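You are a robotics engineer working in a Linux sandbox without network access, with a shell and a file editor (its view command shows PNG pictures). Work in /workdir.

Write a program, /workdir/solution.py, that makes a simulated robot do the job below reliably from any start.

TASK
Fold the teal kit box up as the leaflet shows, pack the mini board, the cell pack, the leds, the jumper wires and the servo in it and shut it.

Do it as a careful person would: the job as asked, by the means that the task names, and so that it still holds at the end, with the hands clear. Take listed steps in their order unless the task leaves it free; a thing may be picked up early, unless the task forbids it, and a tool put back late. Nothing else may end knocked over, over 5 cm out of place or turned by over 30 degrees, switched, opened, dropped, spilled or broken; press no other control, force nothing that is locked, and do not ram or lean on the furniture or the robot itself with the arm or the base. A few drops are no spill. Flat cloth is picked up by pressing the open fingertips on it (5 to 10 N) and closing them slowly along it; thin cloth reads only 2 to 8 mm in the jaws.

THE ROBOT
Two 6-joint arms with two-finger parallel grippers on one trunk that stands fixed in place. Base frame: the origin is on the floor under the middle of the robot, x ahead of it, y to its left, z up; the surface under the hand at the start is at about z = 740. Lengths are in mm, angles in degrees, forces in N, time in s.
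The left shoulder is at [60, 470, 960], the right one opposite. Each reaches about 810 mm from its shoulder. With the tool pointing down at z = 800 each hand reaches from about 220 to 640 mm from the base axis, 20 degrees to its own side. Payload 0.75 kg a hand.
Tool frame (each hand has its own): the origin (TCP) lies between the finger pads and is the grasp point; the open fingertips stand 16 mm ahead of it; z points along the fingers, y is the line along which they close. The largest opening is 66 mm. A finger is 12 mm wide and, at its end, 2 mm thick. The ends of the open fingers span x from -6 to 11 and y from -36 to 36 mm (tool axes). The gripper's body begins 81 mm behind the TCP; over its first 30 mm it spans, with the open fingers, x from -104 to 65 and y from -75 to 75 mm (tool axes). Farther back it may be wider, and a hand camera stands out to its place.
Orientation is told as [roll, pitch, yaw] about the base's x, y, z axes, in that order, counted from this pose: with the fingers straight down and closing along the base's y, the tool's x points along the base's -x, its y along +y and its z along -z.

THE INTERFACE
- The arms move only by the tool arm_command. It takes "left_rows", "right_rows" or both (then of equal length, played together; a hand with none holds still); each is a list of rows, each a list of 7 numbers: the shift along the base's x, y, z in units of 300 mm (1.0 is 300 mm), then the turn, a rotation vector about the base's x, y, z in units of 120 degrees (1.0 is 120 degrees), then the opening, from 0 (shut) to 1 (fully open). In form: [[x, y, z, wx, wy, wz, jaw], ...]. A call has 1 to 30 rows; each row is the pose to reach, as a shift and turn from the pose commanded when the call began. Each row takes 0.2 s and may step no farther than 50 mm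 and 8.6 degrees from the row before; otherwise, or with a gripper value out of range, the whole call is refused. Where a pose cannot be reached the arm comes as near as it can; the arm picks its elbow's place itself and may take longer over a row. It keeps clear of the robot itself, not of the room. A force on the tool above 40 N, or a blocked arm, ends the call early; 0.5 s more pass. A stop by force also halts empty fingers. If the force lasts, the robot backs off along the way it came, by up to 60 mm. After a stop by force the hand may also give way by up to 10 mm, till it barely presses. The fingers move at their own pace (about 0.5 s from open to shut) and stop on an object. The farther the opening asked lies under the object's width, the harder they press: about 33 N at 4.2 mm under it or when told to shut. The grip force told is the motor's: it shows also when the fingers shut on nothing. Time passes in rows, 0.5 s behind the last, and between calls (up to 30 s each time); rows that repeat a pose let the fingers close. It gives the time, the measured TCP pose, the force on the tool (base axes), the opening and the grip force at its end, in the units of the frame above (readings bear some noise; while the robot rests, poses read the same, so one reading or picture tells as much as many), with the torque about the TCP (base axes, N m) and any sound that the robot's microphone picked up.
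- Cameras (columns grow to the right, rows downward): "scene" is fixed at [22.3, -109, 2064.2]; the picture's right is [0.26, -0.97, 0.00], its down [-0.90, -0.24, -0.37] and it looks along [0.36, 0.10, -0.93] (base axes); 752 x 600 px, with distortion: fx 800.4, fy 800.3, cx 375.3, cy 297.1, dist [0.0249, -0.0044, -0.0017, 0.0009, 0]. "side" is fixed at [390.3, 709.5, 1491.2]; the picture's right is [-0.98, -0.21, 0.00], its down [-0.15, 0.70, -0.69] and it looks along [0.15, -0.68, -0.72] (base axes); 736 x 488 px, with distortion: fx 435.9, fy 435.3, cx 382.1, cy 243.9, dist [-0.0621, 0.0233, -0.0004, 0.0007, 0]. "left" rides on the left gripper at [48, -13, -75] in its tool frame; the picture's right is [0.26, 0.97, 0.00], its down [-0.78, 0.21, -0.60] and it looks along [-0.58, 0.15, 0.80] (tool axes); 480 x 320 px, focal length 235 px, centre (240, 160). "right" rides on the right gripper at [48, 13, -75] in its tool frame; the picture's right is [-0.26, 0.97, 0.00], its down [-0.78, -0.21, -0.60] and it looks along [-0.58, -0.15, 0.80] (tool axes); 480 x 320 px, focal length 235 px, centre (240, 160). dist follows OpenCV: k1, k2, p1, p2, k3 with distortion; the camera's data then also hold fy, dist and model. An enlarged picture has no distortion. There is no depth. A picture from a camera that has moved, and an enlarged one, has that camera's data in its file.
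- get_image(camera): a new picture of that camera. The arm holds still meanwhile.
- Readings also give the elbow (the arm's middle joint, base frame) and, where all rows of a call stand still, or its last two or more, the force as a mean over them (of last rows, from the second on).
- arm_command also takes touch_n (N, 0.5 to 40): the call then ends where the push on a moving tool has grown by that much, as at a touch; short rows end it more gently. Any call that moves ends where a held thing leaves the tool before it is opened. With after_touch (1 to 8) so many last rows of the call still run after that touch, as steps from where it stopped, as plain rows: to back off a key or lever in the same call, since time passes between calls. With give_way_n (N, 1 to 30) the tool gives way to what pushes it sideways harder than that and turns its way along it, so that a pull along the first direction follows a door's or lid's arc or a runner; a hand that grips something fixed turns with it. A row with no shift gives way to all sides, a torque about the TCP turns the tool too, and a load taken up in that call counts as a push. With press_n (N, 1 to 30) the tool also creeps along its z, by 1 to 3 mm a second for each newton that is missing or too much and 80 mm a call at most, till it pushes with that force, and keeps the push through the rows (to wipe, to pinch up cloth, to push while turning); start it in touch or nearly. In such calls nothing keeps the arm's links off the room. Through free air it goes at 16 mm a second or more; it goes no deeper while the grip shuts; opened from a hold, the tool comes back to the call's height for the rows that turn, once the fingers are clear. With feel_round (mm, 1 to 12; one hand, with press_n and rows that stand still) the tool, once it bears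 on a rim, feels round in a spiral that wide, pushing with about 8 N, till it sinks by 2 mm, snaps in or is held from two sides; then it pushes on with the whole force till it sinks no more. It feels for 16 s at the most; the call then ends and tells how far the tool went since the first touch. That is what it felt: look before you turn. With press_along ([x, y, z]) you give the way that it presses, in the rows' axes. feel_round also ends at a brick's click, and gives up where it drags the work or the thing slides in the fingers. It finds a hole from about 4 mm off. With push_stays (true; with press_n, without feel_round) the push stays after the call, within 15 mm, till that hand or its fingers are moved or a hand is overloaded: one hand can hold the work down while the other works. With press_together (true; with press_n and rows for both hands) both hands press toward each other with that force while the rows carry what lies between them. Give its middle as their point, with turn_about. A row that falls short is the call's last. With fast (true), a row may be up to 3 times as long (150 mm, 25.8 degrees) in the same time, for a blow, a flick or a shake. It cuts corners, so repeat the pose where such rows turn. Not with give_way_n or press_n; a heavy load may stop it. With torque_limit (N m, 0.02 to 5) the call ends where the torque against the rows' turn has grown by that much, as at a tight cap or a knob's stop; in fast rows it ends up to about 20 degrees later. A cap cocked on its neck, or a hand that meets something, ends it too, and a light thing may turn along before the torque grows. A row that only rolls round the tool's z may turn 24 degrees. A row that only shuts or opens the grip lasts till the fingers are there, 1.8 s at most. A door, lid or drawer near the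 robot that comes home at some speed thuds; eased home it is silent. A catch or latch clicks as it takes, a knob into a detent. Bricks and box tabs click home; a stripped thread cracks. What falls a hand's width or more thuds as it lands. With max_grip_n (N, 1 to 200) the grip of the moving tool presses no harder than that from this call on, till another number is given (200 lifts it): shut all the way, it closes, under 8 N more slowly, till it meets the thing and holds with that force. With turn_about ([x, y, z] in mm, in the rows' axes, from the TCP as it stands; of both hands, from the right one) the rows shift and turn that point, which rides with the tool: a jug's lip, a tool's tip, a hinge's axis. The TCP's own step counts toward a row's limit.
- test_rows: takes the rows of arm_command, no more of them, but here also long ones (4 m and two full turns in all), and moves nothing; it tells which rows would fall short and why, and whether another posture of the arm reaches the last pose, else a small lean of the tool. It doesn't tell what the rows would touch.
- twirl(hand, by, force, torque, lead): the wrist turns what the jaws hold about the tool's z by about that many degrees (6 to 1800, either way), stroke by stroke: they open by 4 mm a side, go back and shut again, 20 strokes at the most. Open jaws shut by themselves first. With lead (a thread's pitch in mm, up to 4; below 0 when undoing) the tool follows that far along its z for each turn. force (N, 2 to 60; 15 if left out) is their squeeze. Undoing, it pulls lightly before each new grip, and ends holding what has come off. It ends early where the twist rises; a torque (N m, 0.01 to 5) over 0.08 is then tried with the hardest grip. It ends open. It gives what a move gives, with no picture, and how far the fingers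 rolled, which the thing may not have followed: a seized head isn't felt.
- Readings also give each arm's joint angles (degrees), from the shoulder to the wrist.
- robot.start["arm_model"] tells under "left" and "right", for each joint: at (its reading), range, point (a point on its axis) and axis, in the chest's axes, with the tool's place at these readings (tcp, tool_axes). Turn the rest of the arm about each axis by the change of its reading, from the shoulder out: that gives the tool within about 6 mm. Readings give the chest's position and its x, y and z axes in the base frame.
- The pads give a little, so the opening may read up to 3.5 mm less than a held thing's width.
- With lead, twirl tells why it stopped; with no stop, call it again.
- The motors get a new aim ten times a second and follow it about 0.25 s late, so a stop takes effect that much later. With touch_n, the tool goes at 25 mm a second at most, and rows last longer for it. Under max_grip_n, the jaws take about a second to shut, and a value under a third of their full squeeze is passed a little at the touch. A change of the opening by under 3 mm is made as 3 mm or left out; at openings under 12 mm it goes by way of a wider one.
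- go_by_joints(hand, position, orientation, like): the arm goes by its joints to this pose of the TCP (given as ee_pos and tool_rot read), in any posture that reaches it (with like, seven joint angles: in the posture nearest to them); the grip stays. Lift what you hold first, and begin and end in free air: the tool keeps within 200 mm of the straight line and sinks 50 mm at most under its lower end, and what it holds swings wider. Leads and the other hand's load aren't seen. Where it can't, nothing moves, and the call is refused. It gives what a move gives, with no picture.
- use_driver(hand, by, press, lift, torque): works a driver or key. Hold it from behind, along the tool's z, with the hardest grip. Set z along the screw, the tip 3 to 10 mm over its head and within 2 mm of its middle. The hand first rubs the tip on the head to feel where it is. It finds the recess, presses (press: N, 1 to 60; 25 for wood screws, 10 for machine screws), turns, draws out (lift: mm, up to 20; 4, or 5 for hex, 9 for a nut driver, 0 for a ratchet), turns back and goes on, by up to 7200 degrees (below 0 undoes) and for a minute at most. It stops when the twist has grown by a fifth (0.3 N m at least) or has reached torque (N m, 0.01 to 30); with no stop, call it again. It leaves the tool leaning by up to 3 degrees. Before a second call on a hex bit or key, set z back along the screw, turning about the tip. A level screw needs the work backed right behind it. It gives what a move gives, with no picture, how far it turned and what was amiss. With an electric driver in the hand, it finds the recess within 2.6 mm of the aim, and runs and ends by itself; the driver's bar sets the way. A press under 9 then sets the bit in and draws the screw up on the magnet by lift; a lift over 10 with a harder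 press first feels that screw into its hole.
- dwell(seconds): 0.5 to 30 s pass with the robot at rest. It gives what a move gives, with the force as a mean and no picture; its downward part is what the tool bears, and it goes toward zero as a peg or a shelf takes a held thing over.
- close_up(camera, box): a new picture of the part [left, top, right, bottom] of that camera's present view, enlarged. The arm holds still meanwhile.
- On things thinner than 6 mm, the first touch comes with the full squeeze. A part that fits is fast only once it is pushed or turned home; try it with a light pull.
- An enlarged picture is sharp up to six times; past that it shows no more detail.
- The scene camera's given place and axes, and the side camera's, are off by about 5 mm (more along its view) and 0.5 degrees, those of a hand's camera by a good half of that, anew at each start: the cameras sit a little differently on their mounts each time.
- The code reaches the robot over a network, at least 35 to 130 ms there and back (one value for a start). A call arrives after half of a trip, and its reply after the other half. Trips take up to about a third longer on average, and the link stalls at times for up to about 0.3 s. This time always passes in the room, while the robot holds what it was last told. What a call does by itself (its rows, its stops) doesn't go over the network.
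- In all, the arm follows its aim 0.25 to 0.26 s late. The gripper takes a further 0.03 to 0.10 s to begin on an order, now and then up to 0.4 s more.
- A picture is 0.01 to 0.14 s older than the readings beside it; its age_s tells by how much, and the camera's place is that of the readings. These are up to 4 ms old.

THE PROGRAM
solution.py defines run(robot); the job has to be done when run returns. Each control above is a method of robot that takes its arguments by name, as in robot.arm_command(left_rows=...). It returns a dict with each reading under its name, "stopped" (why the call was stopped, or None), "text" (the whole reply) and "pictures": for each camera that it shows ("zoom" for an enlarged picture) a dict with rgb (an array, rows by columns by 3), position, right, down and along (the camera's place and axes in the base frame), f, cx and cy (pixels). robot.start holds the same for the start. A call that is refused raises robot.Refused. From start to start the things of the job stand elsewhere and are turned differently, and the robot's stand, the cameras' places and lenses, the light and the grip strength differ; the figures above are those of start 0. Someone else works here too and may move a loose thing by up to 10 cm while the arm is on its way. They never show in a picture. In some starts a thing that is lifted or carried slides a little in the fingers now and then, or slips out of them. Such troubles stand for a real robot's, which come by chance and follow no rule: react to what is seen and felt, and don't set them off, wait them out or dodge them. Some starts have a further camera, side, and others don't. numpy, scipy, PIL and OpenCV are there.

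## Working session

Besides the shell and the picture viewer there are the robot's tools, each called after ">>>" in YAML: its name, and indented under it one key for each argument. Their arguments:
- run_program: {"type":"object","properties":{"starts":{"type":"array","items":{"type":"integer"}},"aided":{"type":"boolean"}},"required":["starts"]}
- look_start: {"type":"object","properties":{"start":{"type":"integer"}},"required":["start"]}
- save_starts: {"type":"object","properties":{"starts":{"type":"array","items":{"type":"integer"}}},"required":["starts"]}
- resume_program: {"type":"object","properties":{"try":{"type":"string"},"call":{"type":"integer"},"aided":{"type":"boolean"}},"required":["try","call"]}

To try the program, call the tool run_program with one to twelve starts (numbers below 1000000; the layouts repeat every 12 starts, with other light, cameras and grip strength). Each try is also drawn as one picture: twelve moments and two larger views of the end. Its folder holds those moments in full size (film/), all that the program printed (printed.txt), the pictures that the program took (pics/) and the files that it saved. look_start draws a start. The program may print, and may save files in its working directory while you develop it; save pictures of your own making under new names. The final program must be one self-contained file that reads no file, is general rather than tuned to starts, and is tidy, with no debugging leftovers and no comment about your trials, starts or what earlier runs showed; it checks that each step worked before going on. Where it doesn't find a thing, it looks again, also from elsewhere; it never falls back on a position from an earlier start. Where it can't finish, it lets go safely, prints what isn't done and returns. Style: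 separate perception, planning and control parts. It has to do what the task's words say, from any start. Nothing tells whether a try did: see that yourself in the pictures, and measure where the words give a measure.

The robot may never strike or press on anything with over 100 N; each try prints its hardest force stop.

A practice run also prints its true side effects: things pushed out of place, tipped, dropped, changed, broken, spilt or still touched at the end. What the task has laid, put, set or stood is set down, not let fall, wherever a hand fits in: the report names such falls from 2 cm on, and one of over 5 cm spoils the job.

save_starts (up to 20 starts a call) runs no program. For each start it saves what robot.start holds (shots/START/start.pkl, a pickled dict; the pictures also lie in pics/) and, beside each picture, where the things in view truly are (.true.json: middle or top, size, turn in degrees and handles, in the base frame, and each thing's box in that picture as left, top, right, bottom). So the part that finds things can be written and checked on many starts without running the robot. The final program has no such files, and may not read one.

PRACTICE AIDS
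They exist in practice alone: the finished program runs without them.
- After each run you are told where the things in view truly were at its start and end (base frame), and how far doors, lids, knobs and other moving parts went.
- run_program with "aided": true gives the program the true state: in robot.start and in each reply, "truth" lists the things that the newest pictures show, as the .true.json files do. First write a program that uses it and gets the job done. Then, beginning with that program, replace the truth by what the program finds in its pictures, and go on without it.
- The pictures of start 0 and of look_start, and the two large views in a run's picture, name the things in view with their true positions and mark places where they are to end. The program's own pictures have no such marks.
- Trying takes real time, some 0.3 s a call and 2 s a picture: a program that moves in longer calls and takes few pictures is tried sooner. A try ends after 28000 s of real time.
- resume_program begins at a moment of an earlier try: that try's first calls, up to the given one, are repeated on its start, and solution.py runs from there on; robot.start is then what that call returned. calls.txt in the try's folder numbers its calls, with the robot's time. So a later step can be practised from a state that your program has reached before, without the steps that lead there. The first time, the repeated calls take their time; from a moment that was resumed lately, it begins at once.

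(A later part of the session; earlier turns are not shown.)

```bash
                return self.at_station("lid", Step(f"fold the {wing}", lambda: folder.fold_wing(s, n),
                                                   [{wing: angles(0, 99)}]))
        if box["tuck"] < 38:
            n = tries["crease the tuck"]
            return self.at_station("lid", Step("crease the tuck", lambda: folder.crease_tuck(n), [{"tuck": angles(0, 90)}]))
        return self.at_station("lid", Step("fold the back wall", folder.fold_back_wall, LID_DOUBTS))

    def next_for_packing(self):
        eyes, shoulder = self.eyes, self.rig.right.model.chain.shoulder
        eyes.survey()
        loose = [p for p in eyes.packets.values() if not is_stowed(self.box, p)]
        if loose:
            name = min(loose, key=lambda p: np.linalg.norm(p.origin - shoulder) + 100 * self.tries[f"pack the {p.name}"]).name
            step = Step(f"pack the {name}", lambda: self.packer.stow(name))
            return step if self.box.is_near(self.stations["lid"], 25, 10) else self.at_station("lid", step)
        for name in PACKETS:
            if name not in eyes.packets:
                return Step(f"find the {name}", lambda: None)
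        return None

    def next_for_shutting(self):
        if self.box["back wall"] > 82 and self.box["lid"] > 82:
            return None
        step = Step("shut the lid", self.folder.shut_lid, LID_DOUBTS)
        return step if self.box.is_near(self.stations["lid"], 25, 10) else self.at_station("lid", step)


def run(robot):
    job = Job(robot)
    try:
        job.prepare()
        job.work()
        print("The kit box is folded, packed and shut.")
    except Trouble as trouble:
        job.let_go()
        with contextlib.suppress(Trouble):
            job.rig.park(*HANDS)
        print(f"Stopped: {trouble}. Not done: {', '.join(name for name, _ in job.to_do)}.")
E
python3 - <<'E'
s=open('/workdir/src/a_base.py').read().replace('import itertools\n','import collections\nimport contextlib\nimport itertools\n');open('/workdir/src/a_base.py','w').write(s)
s=open('/workdir/src/d_plan.py').read()
i=s.index('def work_zone');j=s.index('class Grasp')
s=s[:i]+'''def work_zone(box, path, stations, station):
    """The cells that the box and the fingers will need on a path to a station, and from there on."""
    def patch(frame, u, v0, v1):
        return frame.at(np.array(list(itertools.product((-u, u), (v0, v1), [0]))))

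    patches = [patch(stations["lid"], 98, -88, 300)]
    if station != "lid":
        path = path + [stations["far wall"], stations["front"]]
        patches += [patch(stations["front"], 200, -150, 300), patch(stations["front"], 25, -235, 0)]
    return Plan.distance(swept(box, [box, *path]) | Plan.covered(patches)) < 12


'''+s[j:]
open('/workdir/src/d_plan.py','w').write(s)
E
cat > dev/log.py <<'E'
"""development wrapper: logs moves and looks against the truth, keeps state for resuming"""
import glob,pickle,json,time,os,sys,traceback
for _f in sorted(glob.glob('/workdir/src/[a-y]*.py')): exec(compile(open(_f).read(),_f,'exec'))
np.set_printoptions(precision=1,suppress=True,linewidth=200)
NAMES={'left side':'near wall','right side':'far wall','left front ear':'near front ear','right front ear':'far front ear','left back ear':'near back ear','right back ear':'far back ear','left lid wing':'near wing','right lid wing':'far wing','lid flap':'tuck'}
SH={'near wall':'NW','far wall':'FAR','near front ear':'nfe','far front ear':'ffe','near back ear':'nbe','far back ear':'fbe','front wall':'FW','wall top':'WT','inner wall':'IW','back wall':'BW','lid':'LID','near wing':'nwg','far wing':'fwg','tuck':'TK'}
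class S: n=0;T={};said={};job=None;kept={};extra='';off=None;t0=time.time();ts=0
def out(*a):
    with open('log.txt','a') as f: print(*a,file=f)
def print(*a,_p=print,**k):
    _p(*a,**k)
    if not k: out('!!',*a)
def note(r):
    S.ts=r.get('time_s',S.ts)
    for t in r.get('truth',[]): S.T[t['name']]=t
def truefolds(): return {NAMES.get(n[13:],n[13:]):t['now'] for n,t in S.T.items() if 'now' in t and n.startswith('teal')}
def state():
    o='';b=S.T.get('teal kit box')
    if b:
        p=np.r_[b['centre'],b['yaw'],b['tilt']]
        if 'box' not in S.said or np.abs(p-S.said['box']).max()>1.9: S.said['box']=p;o+='box(%.0f,%.0f,%.0f y%.0f t%.0f) '%tuple(p-[0,0,741,0,0])
    for n,v in truefolds().items():
        if abs(v-S.said.get(n,0))>1.4: S.said[n]=v;o+=f'{SH[n]}={v:.0f} '
    return o
_call=Rig.call
def call(s,control,**k):
    S.n+=1;r=_call(s,control,**k);note(r)
    if r.get('stopped'): S.extra+=' STOP:'+r['stopped'][:60]
    if r.get('heard'): S.extra+=' heard:'+str(r['heard'])
    return r
Rig.call=call
def where():
    f=[x for x in traceback.extract_stack() if 'src/' in x.filename and 'control' not in x.filename and x.name not in('work','move','see_unmoved','hold')]
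    return f'{f[-1].name}:{f[-1].lineno}' if f else ''
_move=Rig.move
def move(s,**k):
    try: _move(s,**k)
    finally:
        B=S.job.box or Frame(0,0,0);f=lambda v,k=0:','.join(f'{x:.{k}f}' for x in v);o=f'  {S.n} {where()}'
        for h in HANDS:
            if h in k and (not(isinstance(k[h],list) and k[h][-1].tip is None) or len([x for x in HANDS if x in k])==1):
                a=s.arms[h];o+=f" {h[0].upper()} {f(B.local(a.tip))} e {f((a.tip-a.aim.tip)@B.R)} F {f(a.force@B.R)}"+(f" w{a.width}" if a.width>a.aim.jaw+1 else '')
        out(o,'|',state()+S.extra);S.extra=''
Rig.move=move
_fit=fit_box
def fit_box(*a,**k):
    r=_fit(*a,**k);S.share=r[1];return r
_look=Eyes.look
def look(s,*doubts):
    b=_look(s,*doubts);t=S.T.get('teal kit box');o=''
    if t:
        d=np.r_[b.origin[:2]-t['centre'][:2],b.yaw-t['yaw']]
        if S.off is None: S.off=d
        o=f'err {d-S.off}'
    T=truefolds();names=[n for d in doubts for n in d]
    out(f"{'' if doubts else '  '}{S.n} look {b.origin[:2]} {b.yaw:.1f} q{S.share:.2f} {o}",' '.join(f"{SH[n]}={b[n]:.0f}"+(f"({T[n]:.0f})" if n in T and abs(T[n]-b[n])>1.5 else '') for n in SH if n in names or n in T and abs(T[n]-b[n])>4))
    return b
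Eyes.look=look
_cal=calibrate_arm
def calibrate_arm(model,shots):
    t=time.time();pickle.dump([(cv2.imencode('.png',v.rgb)[1],q,m,(*b.origin[:2],b.yaw)) for v,q,m,b in shots],open(f'shots_{model.chain.sign}.pkl','wb'))
    r=_cal(model,shots);out('cal',len(shots),r[0],round(r[1],2),model.errors,round(time.time()-t));return r
_fp=find_packet
def find_packet(view,name):
    p=_fp(view,name)
    if view.rgb.shape[1]==480: q=S.job.eyes.packets.get(name);out('  hand sees',name,p and (p.origin-q.origin)[:2],p and round(wrap(p.yaw-q.yaw,180)),p and round(p.miss,1) if hasattr(p,'miss') else '')
    return p
_take=Job.take
def take(s,step):
    e=s.eyes;S.kept[S.n]=dict(arms={h:(a.model.errors,) for h,a in s.rig.arms.items()},box=(*e.box.origin[:2],e.box.yaw,e.box.folds),errors=e.errors,stations={k:(*f.origin[:2],f.yaw) for k,f in s.stations.items()},tries=dict(s.tries),todo=len(s.to_do),heard=s.rig.heard,off=S.off,scene=S.scene)
    pickle.dump(S.kept,open('kept.pkl','wb'))
    out(f'== {S.n} {step.name} (sim {S.ts:.0f} real {time.time()-S.t0:.0f})')
    if S.stop and S.stop in step.name: raise Trouble('stop asked')
    _take(s,step)
Job.take=take
def dev(run_no=None,call=0,stop=None):
    def go(robot):
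        S.stop=stop;S.kept={};S.T={};S.said={};S.off=None;S.n=0;S.t0=time.time();note(robot.start);K=None
        if run_no:
            S.kept={k:v for k,v in pickle.load(open(glob.glob(f'/workdir/runs/{run_no}*/kept.pkl')[0],'rb')).items() if k<=call};K=S.kept[call]
            robot.start.setdefault('pictures',{})['scene']=K['scene']
            if 'left_ee_pos' not in robot.start: robot.start.update(robot.dwell(seconds=.5));robot.start['pictures']={'scene':K['scene']};call_=1
            else: call_=0
        S.scene={k:(np.zeros_like(v) if k=='rgb' else v) for k,v in robot.start['pictures']['scene'].items()}
        S.job=job=Job(robot)
        try:
            if K:
                S.n=call+call_;S.off=K['off'];e=job.eyes;e.box=Box(*K['box']);e.errors=K['errors'];job.stations={k:Frame(*v) for k,v in K['stations'].items()}
                job.tries.update(K['tries']);job.to_do=job.to_do[-K['todo']:];job.rig.heard=K['heard']
                for h,a in job.rig.arms.items(): a.model.errors=K['arms'][h][0];job.rig.jump(h,PARKING[h],DOWN)
                e.survey()
            else: job.prepare();out('stations',{k:f.origin[:2] for k,f in job.stations.items()},'cam',job.eyes.errors,'off',S.off,'found',len(job.eyes.packets))
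            job.work();out('DONE',S.n,f'sim {S.ts:.0f} real {time.time()-S.t0:.0f}',{SH[k]:round(v) for k,v in truefolds().items()})
        except Exception as e: out('ERR',repr(e),' < '.join(f'{x.name}:{x.lineno}' for x in traceback.extract_tb(e.__traceback__)[::-1]))
    return go
E
cat > solution.py <<'E'
import sys; sys.path.insert(0,'/workdir/dev')
from log import dev
run=dev()
E
cat > dev/last.sh <<'E'
# usage: sh dev/last.sh [run glob] [all]  -> step-level lines; with 'all' every move
for R in $(ls -d /workdir/runs/${1:-$(ls /workdir/runs | tail -1 | cut -c1-3)}*); do echo "# $R"; if [ -n "$2" ]; then cat $R/log.txt; else grep -v '^  ' $R/log.txt; fi | sed 's/  */ /g;s/\[ /[/g;s/ \]/]/g'; done
E
python3 -c "
import sys; sys.path.insert(0,'dev'); import log"; python3 -m pyflakes --version 2>&1 | head -1
```

```text
python3.13: No module named pyflakes
```

```bash
cd /workdir && ls -la . src dev && wc -l src/*.py && cat solution.py && cat dev/log.py && cat dev/last.sh
```

```text
.:
total 48
drwxr-xr-x  9 agent agent 4096 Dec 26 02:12 .
drwxr-xr-x 22 root  root  4096 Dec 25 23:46 ..
drwxr-xr-x  3 agent agent 4096 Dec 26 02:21 dev
drwxr-xr-x  3 agent agent 4096 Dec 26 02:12 old
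drwxr-xr-x  2 agent agent 4096 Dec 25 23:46 pics
drwxr-xr-x 49 agent agent 4096 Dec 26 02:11 runs
drwxr-xr-x 14 agent agent 4096 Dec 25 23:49 shots
-rw-r--r--  1 agent agent   76 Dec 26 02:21 solution.py
drwxr-xr-x  2 agent agent 4096 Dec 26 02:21 src
drwxr-xr-x  3 agent agent 4096 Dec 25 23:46 start0

dev:
total 9112
drwxr-xr-x 3 agent agent    4096 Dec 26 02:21 .
drwxr-xr-x 9 agent agent    4096 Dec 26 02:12 ..
drwxr-xr-x 2 agent agent    4096 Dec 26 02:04 __pycache__
-rw-r--r-- 1 agent agent     517 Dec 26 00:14 cal_6.pkl
-rw-r--r-- 1 agent agent    1281 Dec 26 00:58 col.py
-rw-r--r-- 1 agent agent    2089 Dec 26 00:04 dry.py
-rw-r--r-- 1 agent agent   14484 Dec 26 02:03 fold.py
-rw-r--r-- 1 agent agent     705 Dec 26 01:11 full1.py
-rw-r--r-- 1 agent agent     677 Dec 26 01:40 full2.py
-rw-r--r-- 1 agent agent     764 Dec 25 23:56 geo.py
-rw-r--r-- 1 agent agent    2040 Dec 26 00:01 kin.py
-rw-r--r-- 1 agent agent     298 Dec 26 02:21 last.sh
-rw-r--r-- 1 agent agent    1450 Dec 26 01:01 lay.py
-rw-r--r-- 1 agent agent    7919 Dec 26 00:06 lib.py
-rw-r--r-- 1 agent agent     629 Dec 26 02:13 load.py
-rw-r--r-- 1 agent agent    5967 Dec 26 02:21 log.py
-rw-r--r-- 1 agent agent     514 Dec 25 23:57 mont.py
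-rw-r--r-- 1 agent agent     823 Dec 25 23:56 rect.py
-rw-r--r-- 1 agent agent 9222006 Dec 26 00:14 shots_6.pkl
-rw-r--r-- 1 agent agent    3395 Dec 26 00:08 vis.py
-rw-r--r-- 1 agent agent    7294 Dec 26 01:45 x.py

src:
total 116
drwxr-xr-x 2 agent agent  4096 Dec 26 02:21 .
drwxr-xr-x 9 agent agent  4096 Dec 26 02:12 ..
-rw-r--r-- 1 agent agent  7422 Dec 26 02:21 a_base.py
-rw-r--r-- 1 agent agent  6736 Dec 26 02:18 b_box.py
-rw-r--r-- 1 agent agent 20597 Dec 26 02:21 c_see.py
-rw-r--r-- 1 agent agent  9203 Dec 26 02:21 d_plan.py
-rw-r--r-- 1 agent agent 11598 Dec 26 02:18 e_control.py
-rw-r--r-- 1 agent agent 22684 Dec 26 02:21 f_fold.py
-rw-r--r-- 1 agent agent  4882 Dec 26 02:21 g_pack.py
-rw-r--r-- 1 agent agent  9008 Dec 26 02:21 h_job.py
  209 src/a_base.py
  147 src/b_box.py
  422 src/c_see.py
  178 src/d_plan.py
  258 src/e_control.py
  404 src/f_fold.py
   87 src/g_pack.py
  183 src/h_job.py
 1888 total
import sys; sys.path.insert(0,'/workdir/dev')
from log import dev
run=dev()
"""development wrapper: logs moves and looks against the truth, keeps state for resuming"""
import glob,pickle,json,time,os,sys,traceback
for _f in sorted(glob.glob('/workdir/src/[a-y]*.py')): exec(compile(open(_f).read(),_f,'exec'))
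np.set_printoptions(precision=1,suppress=True,linewidth=200)
NAMES={'left side':'near wall','right side':'far wall','left front ear':'near front ear','right front ear':'far front ear','left back ear':'near back ear','right back ear':'far back ear','left lid wing':'near wing','right lid wing':'far wing','lid flap':'tuck'}
SH={'near wall':'NW','far wall':'FAR','near front ear':'nfe','far front ear':'ffe','near back ear':'nbe','far back ear':'fbe','front wall':'FW','wall top':'WT','inner wall':'IW','back wall':'BW','lid':'LID','near wing':'nwg','far wing':'fwg','tuck':'TK'}
class S: n=0;T={};said={};job=None;kept={};extra='';off=None;t0=time.time();ts=0
def out(*a):
    with open('log.txt','a') as f: print(*a,file=f)
def print(*a,_p=print,**k):
    _p(*a,**k)
    if not k: out('!!',*a)
def note(r):
    S.ts=r.get('time_s',S.ts)
    for t in r.get('truth',[]): S.T[t['name']]=t
def truefolds(): return {NAMES.get(n[13:],n[13:]):t['now'] for n,t in S.T.items() if 'now' in t and n.startswith('teal')}
def state():
    o='';b=S.T.get('teal kit box')
    if b:
        p=np.r_[b['centre'],b['yaw'],b['tilt']]
        if 'box' not in S.said or np.abs(p-S.said['box']).max()>1.9: S.said['box']=p;o+='box(%.0f,%.0f,%.0f y%.0f t%.0f) '%tuple(p-[0,0,741,0,0])
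    for n,v in truefolds().items():
        if abs(v-S.said.get(n,0))>1.4: S.said[n]=v;o+=f'{SH[n]}={v:.0f} '
    return o
_call=Rig.call
def call(s,control,**k):
    S.n+=1;r=_call(s,control,**k);note(r)
    if r.get('stopped'): S.extra+=' STOP:'+r['stopped'][:60]
    if r.get('heard'): S.extra+=' heard:'+str(r['heard'])
    return r
Rig.call=call
def where():
    f=[x for x in traceback.extract_stack() if 'src/' in x.filename and 'control' not in x.filename and x.name not in('work','move','see_unmoved','hold')]
    return f'{f[-1].name}:{f[-1].lineno}' if f else ''
_move=Rig.move
def move(s,**k):
    try: _move(s,**k)
    finally:
        B=S.job.box or Frame(0,0,0);f=lambda v,k=0:','.join(f'{x:.{k}f}' for x in v);o=f'  {S.n} {where()}'
        for h in HANDS:
            if h in k and (not(isinstance(k[h],list) and k[h][-1].tip is None) or len([x for x in HANDS if x in k])==1):
                a=s.arms[h];o+=f" {h[0].upper()} {f(B.local(a.tip))} e {f((a.tip-a.aim.tip)@B.R)} F {f(a.force@B.R)}"+(f" w{a.width}" if a.width>a.aim.jaw+1 else '')
        out(o,'|',state()+S.extra);S.extra=''
Rig.move=move
_fit=fit_box
def fit_box(*a,**k):
    r=_fit(*a,**k);S.share=r[1];return r
_look=Eyes.look
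def look(s,*doubts):
    b=_look(s,*doubts);t=S.T.get('teal kit box');o=''
    if t:
        d=np.r_[b.origin[:2]-t['centre'][:2],b.yaw-t['yaw']]
        if S.off is None: S.off=d
        o=f'err {d-S.off}'
    T=truefolds();names=[n for d in doubts for n in d]
    out(f"{'' if doubts else '  '}{S.n} look {b.origin[:2]} {b.yaw:.1f} q{S.share:.2f} {o}",' '.join(f"{SH[n]}={b[n]:.0f}"+(f"({T[n]:.0f})" if n in T and abs(T[n]-b[n])>1.5 else '') for n in SH if n in names or n in T and abs(T[n]-b[n])>4))
    return b
Eyes.look=look
_cal=calibrate_arm
def calibrate_arm(model,shots):
    t=time.time();pickle.dump([(cv2.imencode('.png',v.rgb)[1],q,m,(*b.origin[:2],b.yaw)) for v,q,m,b in shots],open(f'shots_{model.chain.sign}.pkl','wb'))
    r=_cal(model,shots);out('cal',len(shots),r[0],round(r[1],2),model.errors,round(time.time()-t));return r
_fp=find_packet
def find_packet(view,name):
    p=_fp(view,name)
    if view.rgb.shape[1]==480: q=S.job.eyes.packets.get(name);out('  hand sees',name,p and (p.origin-q.origin)[:2],p and round(wrap(p.yaw-q.yaw,180)),p and round(p.miss,1) if hasattr(p,'miss') else '')
    return p
_take=Job.take
def take(s,step):
    e=s.eyes;S.kept[S.n]=dict(arms={h:(a.model.errors,) for h,a in s.rig.arms.items()},box=(*e.box.origin[:2],e.box.yaw,e.box.folds),errors=e.errors,stations={k:(*f.origin[:2],f.yaw) for k,f in s.stations.items()},tries=dict(s.tries),todo=len(s.to_do),heard=s.rig.heard,off=S.off,scene=S.scene)
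    pickle.dump(S.kept,open('kept.pkl','wb'))
    out(f'== {S.n} {step.name} (sim {S.ts:.0f} real {time.time()-S.t0:.0f})')
    if S.stop and S.stop in step.name: raise Trouble('stop asked')
    _take(s,step)
Job.take=take
def dev(run_no=None,call=0,stop=None):
    def go(robot):
        S.stop=stop;S.kept={};S.T={};S.said={};S.off=None;S.n=0;S.t0=time.time();note(robot.start);K=None
        if run_no:
            S.kept={k:v for k,v in pickle.load(open(glob.glob(f'/workdir/runs/{run_no}*/kept.pkl')[0],'rb')).items() if k<=call};K=S.kept[call]
            robot.start.setdefault('pictures',{})['scene']=K['scene']
            if 'left_ee_pos' not in robot.start: robot.start.update(robot.dwell(seconds=.5));robot.start['pictures']={'scene':K['scene']};call_=1
            else: call_=0
        S.scene={k:(np.zeros_like(v) if k=='rgb' else v) for k,v in robot.start['pictures']['scene'].items()}
        S.job=job=Job(robot)
        try:
            if K:
                S.n=call+call_;S.off=K['off'];e=job.eyes;e.box=Box(*K['box']);e.errors=K['errors'];job.stations={k:Frame(*v) for k,v in K['stations'].items()}
                job.tries.update(K['tries']);job.to_do=job.to_do[-K['todo']:];job.rig.heard=K['heard']
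                for h,a in job.rig.arms.items(): a.model.errors=K['arms'][h][0];job.rig.jump(h,PARKING[h],DOWN)
                e.survey()
            else: job.prepare();out('stations',{k:f.origin[:2] for k,f in job.stations.items()},'cam',job.eyes.errors,'off',S.off,'found',len(job.eyes.packets))
            job.work();out('DONE',S.n,f'sim {S.ts:.0f} real {time.time()-S.t0:.0f}',{SH[k]:round(v) for k,v in truefolds().items()})
        except Exception as e: out('ERR',repr(e),' < '.join(f'{x.name}:{x.lineno}' for x in traceback.extract_tb(e.__traceback__)[::-1]))
    return go
# usage: sh dev/last.sh [run glob] [all]  -> step-level lines; with 'all' every move
for R in $(ls -d /workdir/runs/${1:-$(ls /workdir/runs | tail -1 | cut -c1-3)}*); do echo "# $R"; if [ -n "$2" ]; then cat $R/log.txt; else grep -v '^  ' $R/log.txt; fi | sed 's/  */ /g;s/\[ /[/g;s/ \]/]/g'; done
```

```bash
cd /workdir && cat src/a_base.py src/b_box.py
```

```text
import collections
import contextlib
import itertools
import re

import cv2
import numpy as np
from scipy.spatial.transform import Rotation

# ======================================================================== geometry helpers

TABLE = 740.0
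X, Y, Z = np.eye(3)
DOWN = np.diag([-1.0, 1.0, -1.0])
HANDS = ("left", "right")
OTHER = {"left": "right", "right": "left"}


class Trouble(Exception):
    """A step could not be done."""


def unit(v):
    v = np.asarray(v, float)
    return v / np.linalg.norm(v)


def turn(rotvec):
    """Rotation matrix of a rotation vector in degrees."""
    return cv2.Rodrigues(np.radians(np.asarray(rotvec, float)))[0]


def rotvec(R):
    return Rotation.from_matrix(R).as_rotvec(degrees=True)


def cos(a):
    return np.cos(np.radians(a))


def sin(a):
    return np.sin(np.radians(a))


def about_y(a):
    c, s = cos(a), sin(a)
    return np.array([[c, 0, s], [0, 1, 0], [-s, 0, c]])


def about_z(a):
    c, s = cos(a), sin(a)
    return np.array([[c, -s, 0], [s, c, 0], [0, 0, 1]])


def wrap(a, period=360.0):
    return (a + period / 2) % period - period / 2


def tool_axes(along, closing):
    """Tool orientation with the fingers along one direction, closing nearest to another."""
    z = unit(along)
    y = unit(np.asarray(closing, float) - np.dot(closing, z) * z)
    return np.stack([np.cross(y, z), y, z], 1)


def from_rpy(angles):
    return Rotation.from_euler("xyz", angles, degrees=True).as_matrix() @ DOWN


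def to_rpy(R):
    return Rotation.from_matrix(R @ DOWN).as_euler("xyz", degrees=True)


class Frame:
    """A level frame on the table, given by x, y and a turn about the vertical."""

    def __init__(self, x, y, yaw):
        self.origin = np.array([x, y, TABLE], float)
        self.yaw = float(yaw)
        self.R = about_z(yaw)

    def at(self, *p):
        return self.origin + self.dir(*p)

    def dir(self, *d):
        return np.asarray(d[0] if len(d) == 1 else d, float) @ self.R.T

    def local(self, p):
        return (np.asarray(p, float) - self.origin) @ self.R

    def moved(self, du, dv, dyaw=0.0):
        return Frame(*self.at(du, dv, 0)[:2], self.yaw + dyaw)

    def toward(self, other, share):
        return Frame(*(self.origin + share * (other.origin - self.origin))[:2],
                     self.yaw + share * wrap(other.yaw - self.yaw))

    def is_near(self, other, mm, degrees):
        return np.linalg.norm(self.origin - other.origin) < mm and abs(wrap(self.yaw - other.yaw)) < degrees


# ======================================================================== arm kinematics

UPPER_ARM, FOREARM, HAND_LENGTH, ELBOW_BEND = 305.94, 300.0, 200.0, 11.31
TIP = 16.0
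OPENING = 66.0
JOINT_MIN = np.array([-175, -104, 2, -175, -105, -175.0])
JOINT_MAX = np.array([175, 70, 178, 175, 126, 175.0])


class Chain:
    """The arm as its motors read it: joint angles to the TCP and back."""

    def __init__(self, hand):
        self.sign = -1 if hand == "left" else 1
        self.shoulder = np.array([60.0, -470.0 * self.sign, 960.0])

    def links(self, q):
        """Elbow, wrist, tool orientation and the six joint axes."""
        waist = about_z(self.sign * q[0])
        elbow = self.shoulder + UPPER_ARM * (waist @ about_y(q[1] + ELBOW_BEND))[:, 2]
        fore = waist @ about_y(q[1] + q[2])
        rolled = fore @ about_z(self.sign * q[3])
        R = rolled @ about_y(q[4]) @ about_z(self.sign * q[5])
        axes = np.array([self.sign * Z, waist[:, 1], waist[:, 1], self.sign * fore[:, 2],
                         rolled[:, 1], self.sign * R[:, 2]])
        return elbow, elbow + FOREARM * fore[:, 2], R, axes

    def forward(self, q):
        _, wrist, R, _ = self.links(q)
        return wrist + HAND_LENGTH * R[:, 2], R

    def inverse(self, p, R, near=None):
        """Joint angles for a TCP pose, and the reach to spare (mm)."""
        d = p - HAND_LENGTH * R[:, 2] - self.shoulder
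        spare = UPPER_ARM + FOREARM - np.linalg.norm(d)
        r = UPPER_ARM + FOREARM - max(spare, 1e-3)
        waist = np.degrees(np.arctan2(d[1], d[0]))
        line = np.degrees(np.arctan2(np.hypot(d[0], d[1]), d[2]))
        upper = line - np.degrees(np.arccos((UPPER_ARM ** 2 + r * r - FOREARM ** 2) / (2 * UPPER_ARM * r)))
        fore = line + np.degrees(np.arccos((FOREARM ** 2 + r * r - UPPER_ARM ** 2) / (2 * FOREARM * r)))
        M = (about_z(waist) @ about_y(fore)).T @ R
        pitch = np.degrees(np.arccos(np.clip(M[2, 2], -1, 1)))
        rolls = np.degrees([np.arctan2(M[1, 2], M[0, 2]), np.arctan2(M[2, 1], -M[2, 0])])
        shoulder = upper - ELBOW_BEND
        options = []
        for flip in (0, 180):
            a, b = wrap(self.sign * (rolls + flip))
            q = np.array([self.sign * waist, shoulder, fore - shoulder, a, -pitch if flip else pitch, b])
            if near is not None:
                q[[3, 5]] = near[[3, 5]] + wrap(q[[3, 5]] - near[[3, 5]])
            options.append(q)
        if near is None:
            return min(options, key=lambda q: abs(q[3]) + 0.4 * abs(q[5]) + 1000 * (joint_margin(q) < 4)), spare
        return min(options, key=lambda q: np.abs(q - near).sum()), spare

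    def statics(self, q):
        """Jacobian of the fingertips (m per rad) and the levers of the links' weights."""
        elbow, wrist, R, axes = self.links(q)
        tip = wrist + (HAND_LENGTH + TIP) * R[:, 2]
        pivots = np.array([self.shoulder, self.shoulder, elbow, wrist, wrist, wrist])
        out = about_z(self.sign * q[0])[:, 0]
        levers = np.array([elbow - self.shoulder, wrist - elbow, HAND_LENGTH * R[:, 2]]) @ out / 300
        return np.cross(axes, tip - pivots).T / 1000, levers


class ArmModel:
    """Where the hand and its camera truly are for given joint readings.

    The errors are joint offsets (6), the shoulder's place (6), the camera's mount (6) and flex (2).
    """

    SPREAD = np.array([2.0] * 6 + [10, 10, 5, 0.5, 0.5, 1] + [3, 3, 4, 0.4, 0.4, 0.4] + [0.5, 0.5])

    def __init__(self, hand):
        self.chain = Chain(hand)
        self.errors = np.zeros(len(self.SPREAD))

    def _offsets(self, q, e):
        lever = self.chain.statics(q)[1]
        return e[:6] + [0, e[18] * (lever @ [1, 0.6, 0.2]), e[19] * (lever @ [0, 1, 0.35]), 0, 0, 0]

    def tcp(self, q, errors=None):
        e = self.errors if errors is None else errors
        p, R = self.chain.forward(q + self._offsets(q, e))
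        base = turn(e[9:12])
        return self.chain.shoulder + e[6:9] + base @ (p - self.chain.shoulder), base @ R

    def tip(self, q):
        p, R = self.tcp(q)
        return p + TIP * R[:, 2], R

    def camera(self, q, mount, errors=None):
        """Place and axes of the hand's camera; mount is its given place and axes in the tool frame."""
        e = self.errors if errors is None else errors
        p, R = self.tcp(q, e)
        return p + R @ (mount[0] + e[12:15]), R @ turn(e[15:18]) @ mount[1]

    def joints(self, tip, R, near=None):
        """Joint readings that put the fingertips at a true pose, and the reach to spare."""
        e, base = self.errors, turn(self.errors[9:12])
        p = self.chain.shoulder + base.T @ (tip - TIP * R[:, 2] - self.chain.shoulder - e[6:9])
        q, spare = self.chain.inverse(p, base.T @ R, None if near is None else near + e[:6])
        return q - self._offsets(q - e[:6], e), spare


def joint_margin(q):
    return min((q - JOINT_MIN).min(), (JOINT_MAX - q).min())


# ======================================================================== the kit box and its contents
#
# The box's frame lies on the table under the middle of its floor: u across the blank, away from the
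# robot, and v along it, from the front wall to the lid.

CARD = 3.0
WALL_U, WALL_V, WALL_WIDTH, WALL_TOP = 91.5, 81.5, 58.1, 61.0
EAR_V, TOP_WIDTH, INNER_END = 78.3, 6.9, 201.5
LID_U, LID_LENGTH, FLAP_WIDTH = 87.3, 153.0, 49.5
TUCK_V = WALL_V + WALL_WIDTH + LID_LENGTH
SIDE = {-1: "near", 1: "far"}
END = {-1: "front", 1: "back"}


class Panel:
    """A convex piece of the blank. Its first two corners end the crease on which it hangs from its parent."""

    def __init__(self, parent, corners):
        self.parent = parent
        self.corners = np.array(corners, float)
        self.ends = np.roll(self.corners, -1, 0)
        along = self.ends - self.corners
        self.outward = np.c_[along[:, 1], -along[:, 0]] / np.linalg.norm(along, axis=1)[:, None]
        self.outward *= np.sign(self.outward[0] @ (self.corners[0] - self.corners.mean(0)))
        self.normals = np.vstack([np.c_[self.outward, np.zeros(len(along))], Z, -Z])
        self.offsets = np.r_[(self.outward * self.corners).sum(1), CARD, 0]
        self.printed = np.r_[True, np.zeros(len(along) - 1, bool), True, True]
        self.pivot = np.r_[self.corners[0], CARD / 2]
        self.axis = np.cross(Z, self.normals[0])
        self.hull = np.array([[u, v, z] for u, v in self.corners for z in (0, CARD)])

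    def rim(self, step=5.0):
        """Points along the edges, clear of the corners, with the edges' outward normals."""
        points, normals = [], []
        for a, b, n in zip(self.corners, self.ends, self.outward):
            length = np.linalg.norm(b - a)
            for s in np.linspace(4, length - 4, int(length / step)) if length > 9 else []:
                points.append(np.r_[a + (b - a) * s / length, CARD / 2])
                normals.append(np.r_[n, 0])
        return np.array(points).reshape(-1, 3), np.array(normals).reshape(-1, 3)

    def covers(self, point):
        return (self.outward @ point <= self.offsets[:-2]).all()


def cut_blank():
    """The panels of the flat blank by name, each after its parent."""
    def band(parent, u0, v0, u1, v1):
        return Panel(parent, [(-u0, v0), (u0, v0), (u1, v1), (-u1, v1)])

    panels = {"floor": band(None, WALL_U, -WALL_V, WALL_U, WALL_V),
              "front wall": band("floor", 92.5, -WALL_V, 92.5, -139.6),
              "wall top": band("front wall", 88.7, -139.6, 88.7, -146.5),
              "inner wall": band("wall top", 88.7, -146.5, 85.7, -INNER_END),
              "back wall": band("floor", 92.5, WALL_V, 92.5, 139.6),
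              "lid": band("back wall", LID_U, 139.6, LID_U, TUCK_V),
              "tuck": band("lid", 82, TUCK_V, 70.3, TUCK_V + FLAP_WIDTH)}
    for s, side in SIDE.items():
        def piece(parent, corners, f=1):
            return Panel(parent, np.array(corners) * [s, f])
        panels[f"{side} tab"] = piece("inner wall", [(32, -INNER_END), (67, -INNER_END), (65, -204.5), (34, -204.5)])
        panels[f"{side} wall"] = piece("floor", [(WALL_U, -EAR_V), (WALL_U, EAR_V), (149.5, EAR_V), (149.5, -EAR_V)])
        panels[f"{side} wing"] = piece("lid", [(LID_U, 286), (LID_U, 146), (96, 148.5), (106, 154), (116, 165),
                                               (136.8, 201), (136.8, 266)])
        for f, end in END.items():
            panels[f"{side} {end} ear"] = piece(f"{side} wall", [(94, EAR_V), (147.3, EAR_V), (147.3, 119),
                                                                (137, 137.5), (94, 137.5)], f)
    for name, panel in panels.items():
        beyond = (panel.corners + panel.ends) / 2 + panel.outward
        for child in (p for p in panels.values() if p.parent == name):
            panel.printed[:-2] |= [child.covers(point) for point in beyond]
    return panels


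PANELS = cut_blank()


class Box(Frame):
    """The kit box: where its floor lies, and by how many degrees each panel is folded up."""

    def __init__(self, x, y, yaw, folds=None):
        super().__init__(x, y, yaw)
        self.folds = dict.fromkeys(PANELS, 0.0) | (folds or {})

    def __getitem__(self, panel):
        return self.folds[panel]

    def folded(self, folds):
        return Box(*self.origin[:2], self.yaw, self.folds | folds)

    def put(self, frame):
        return Box(*frame.origin[:2], frame.yaw, self.folds)

    def placings(self):
        """For each panel, the turn and the shift that take it from the flat blank to its place."""
        out = {"floor": (self.R, self.origin)}
        for name, panel in list(PANELS.items())[1:]:
            R, t = out[panel.parent]
            fold = R @ turn(panel.axis * self.folds[name])
            out[name] = fold, t + (R - fold) @ panel.pivot
        return out

    def hulls(self):
        return {name: PANELS[name].hull @ R.T + t for name, (R, t) in self.placings().items()}

    def points(self):
        return np.vstack(list(self.hulls().values()))


def carried_by(name):
    """A panel and all that hang from it."""
    return [name] + [n for child, panel in PANELS.items() if panel.parent == name for n in carried_by(child)]


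class Kind:
    """A kind of packet: its size, its colour (hue in degrees, saturation, least brightness), its place in the box."""

    def __init__(self, size, hue, saturation, value, slot):
        self.size, self.slot = np.array(size, float), np.array(slot, float)
        self.hue, self.saturation, self.value = hue, saturation, value


PACKETS = {"mini board": Kind((72, 44, 17), (245, 290), (0.30, 1), 0.1, (-38, 33)),
           "cell pack": Kind((54, 32, 16), (42, 68), (0.55, 1), 0.1, (45, -28)),
           "leds": Kind((48, 34, 17), (-14, 12), (0.48, 1), 0.1, (1, -34)),
           "jumper wires": Kind((70, 30, 16), (-180, 180), (0, 0.2), 0.42, (12, 34)),
           "servo": Kind((44, 36, 18), (18, 39), (0.61, 1), 0.1, (-43, -36))}


class Packet(Frame):
    """A packet where it lies; its size is its length along the frame's first axis, its width and its height."""

    def __init__(self, name, x, y, yaw, size):
        super().__init__(x, y, yaw)
        self.name, self.size = name, size

    def put(self, frame):
        return Packet(self.name, *frame.origin[:2], frame.yaw, self.size)

    def points(self):
        return self.at(np.array(list(itertools.product((-0.5, 0.5), (-0.5, 0.5), (0, 1)))) * self.size)

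    def footprint(self, margin=0.0):
        """A grid of points under the packet, reaching a margin beyond it."""
        a, b = (np.linspace(-h, h, 2 + int(h / 3)) for h in self.size[:2] / 2 + margin)
        return self.at(np.array(list(itertools.product(a, b, [0]))))
```

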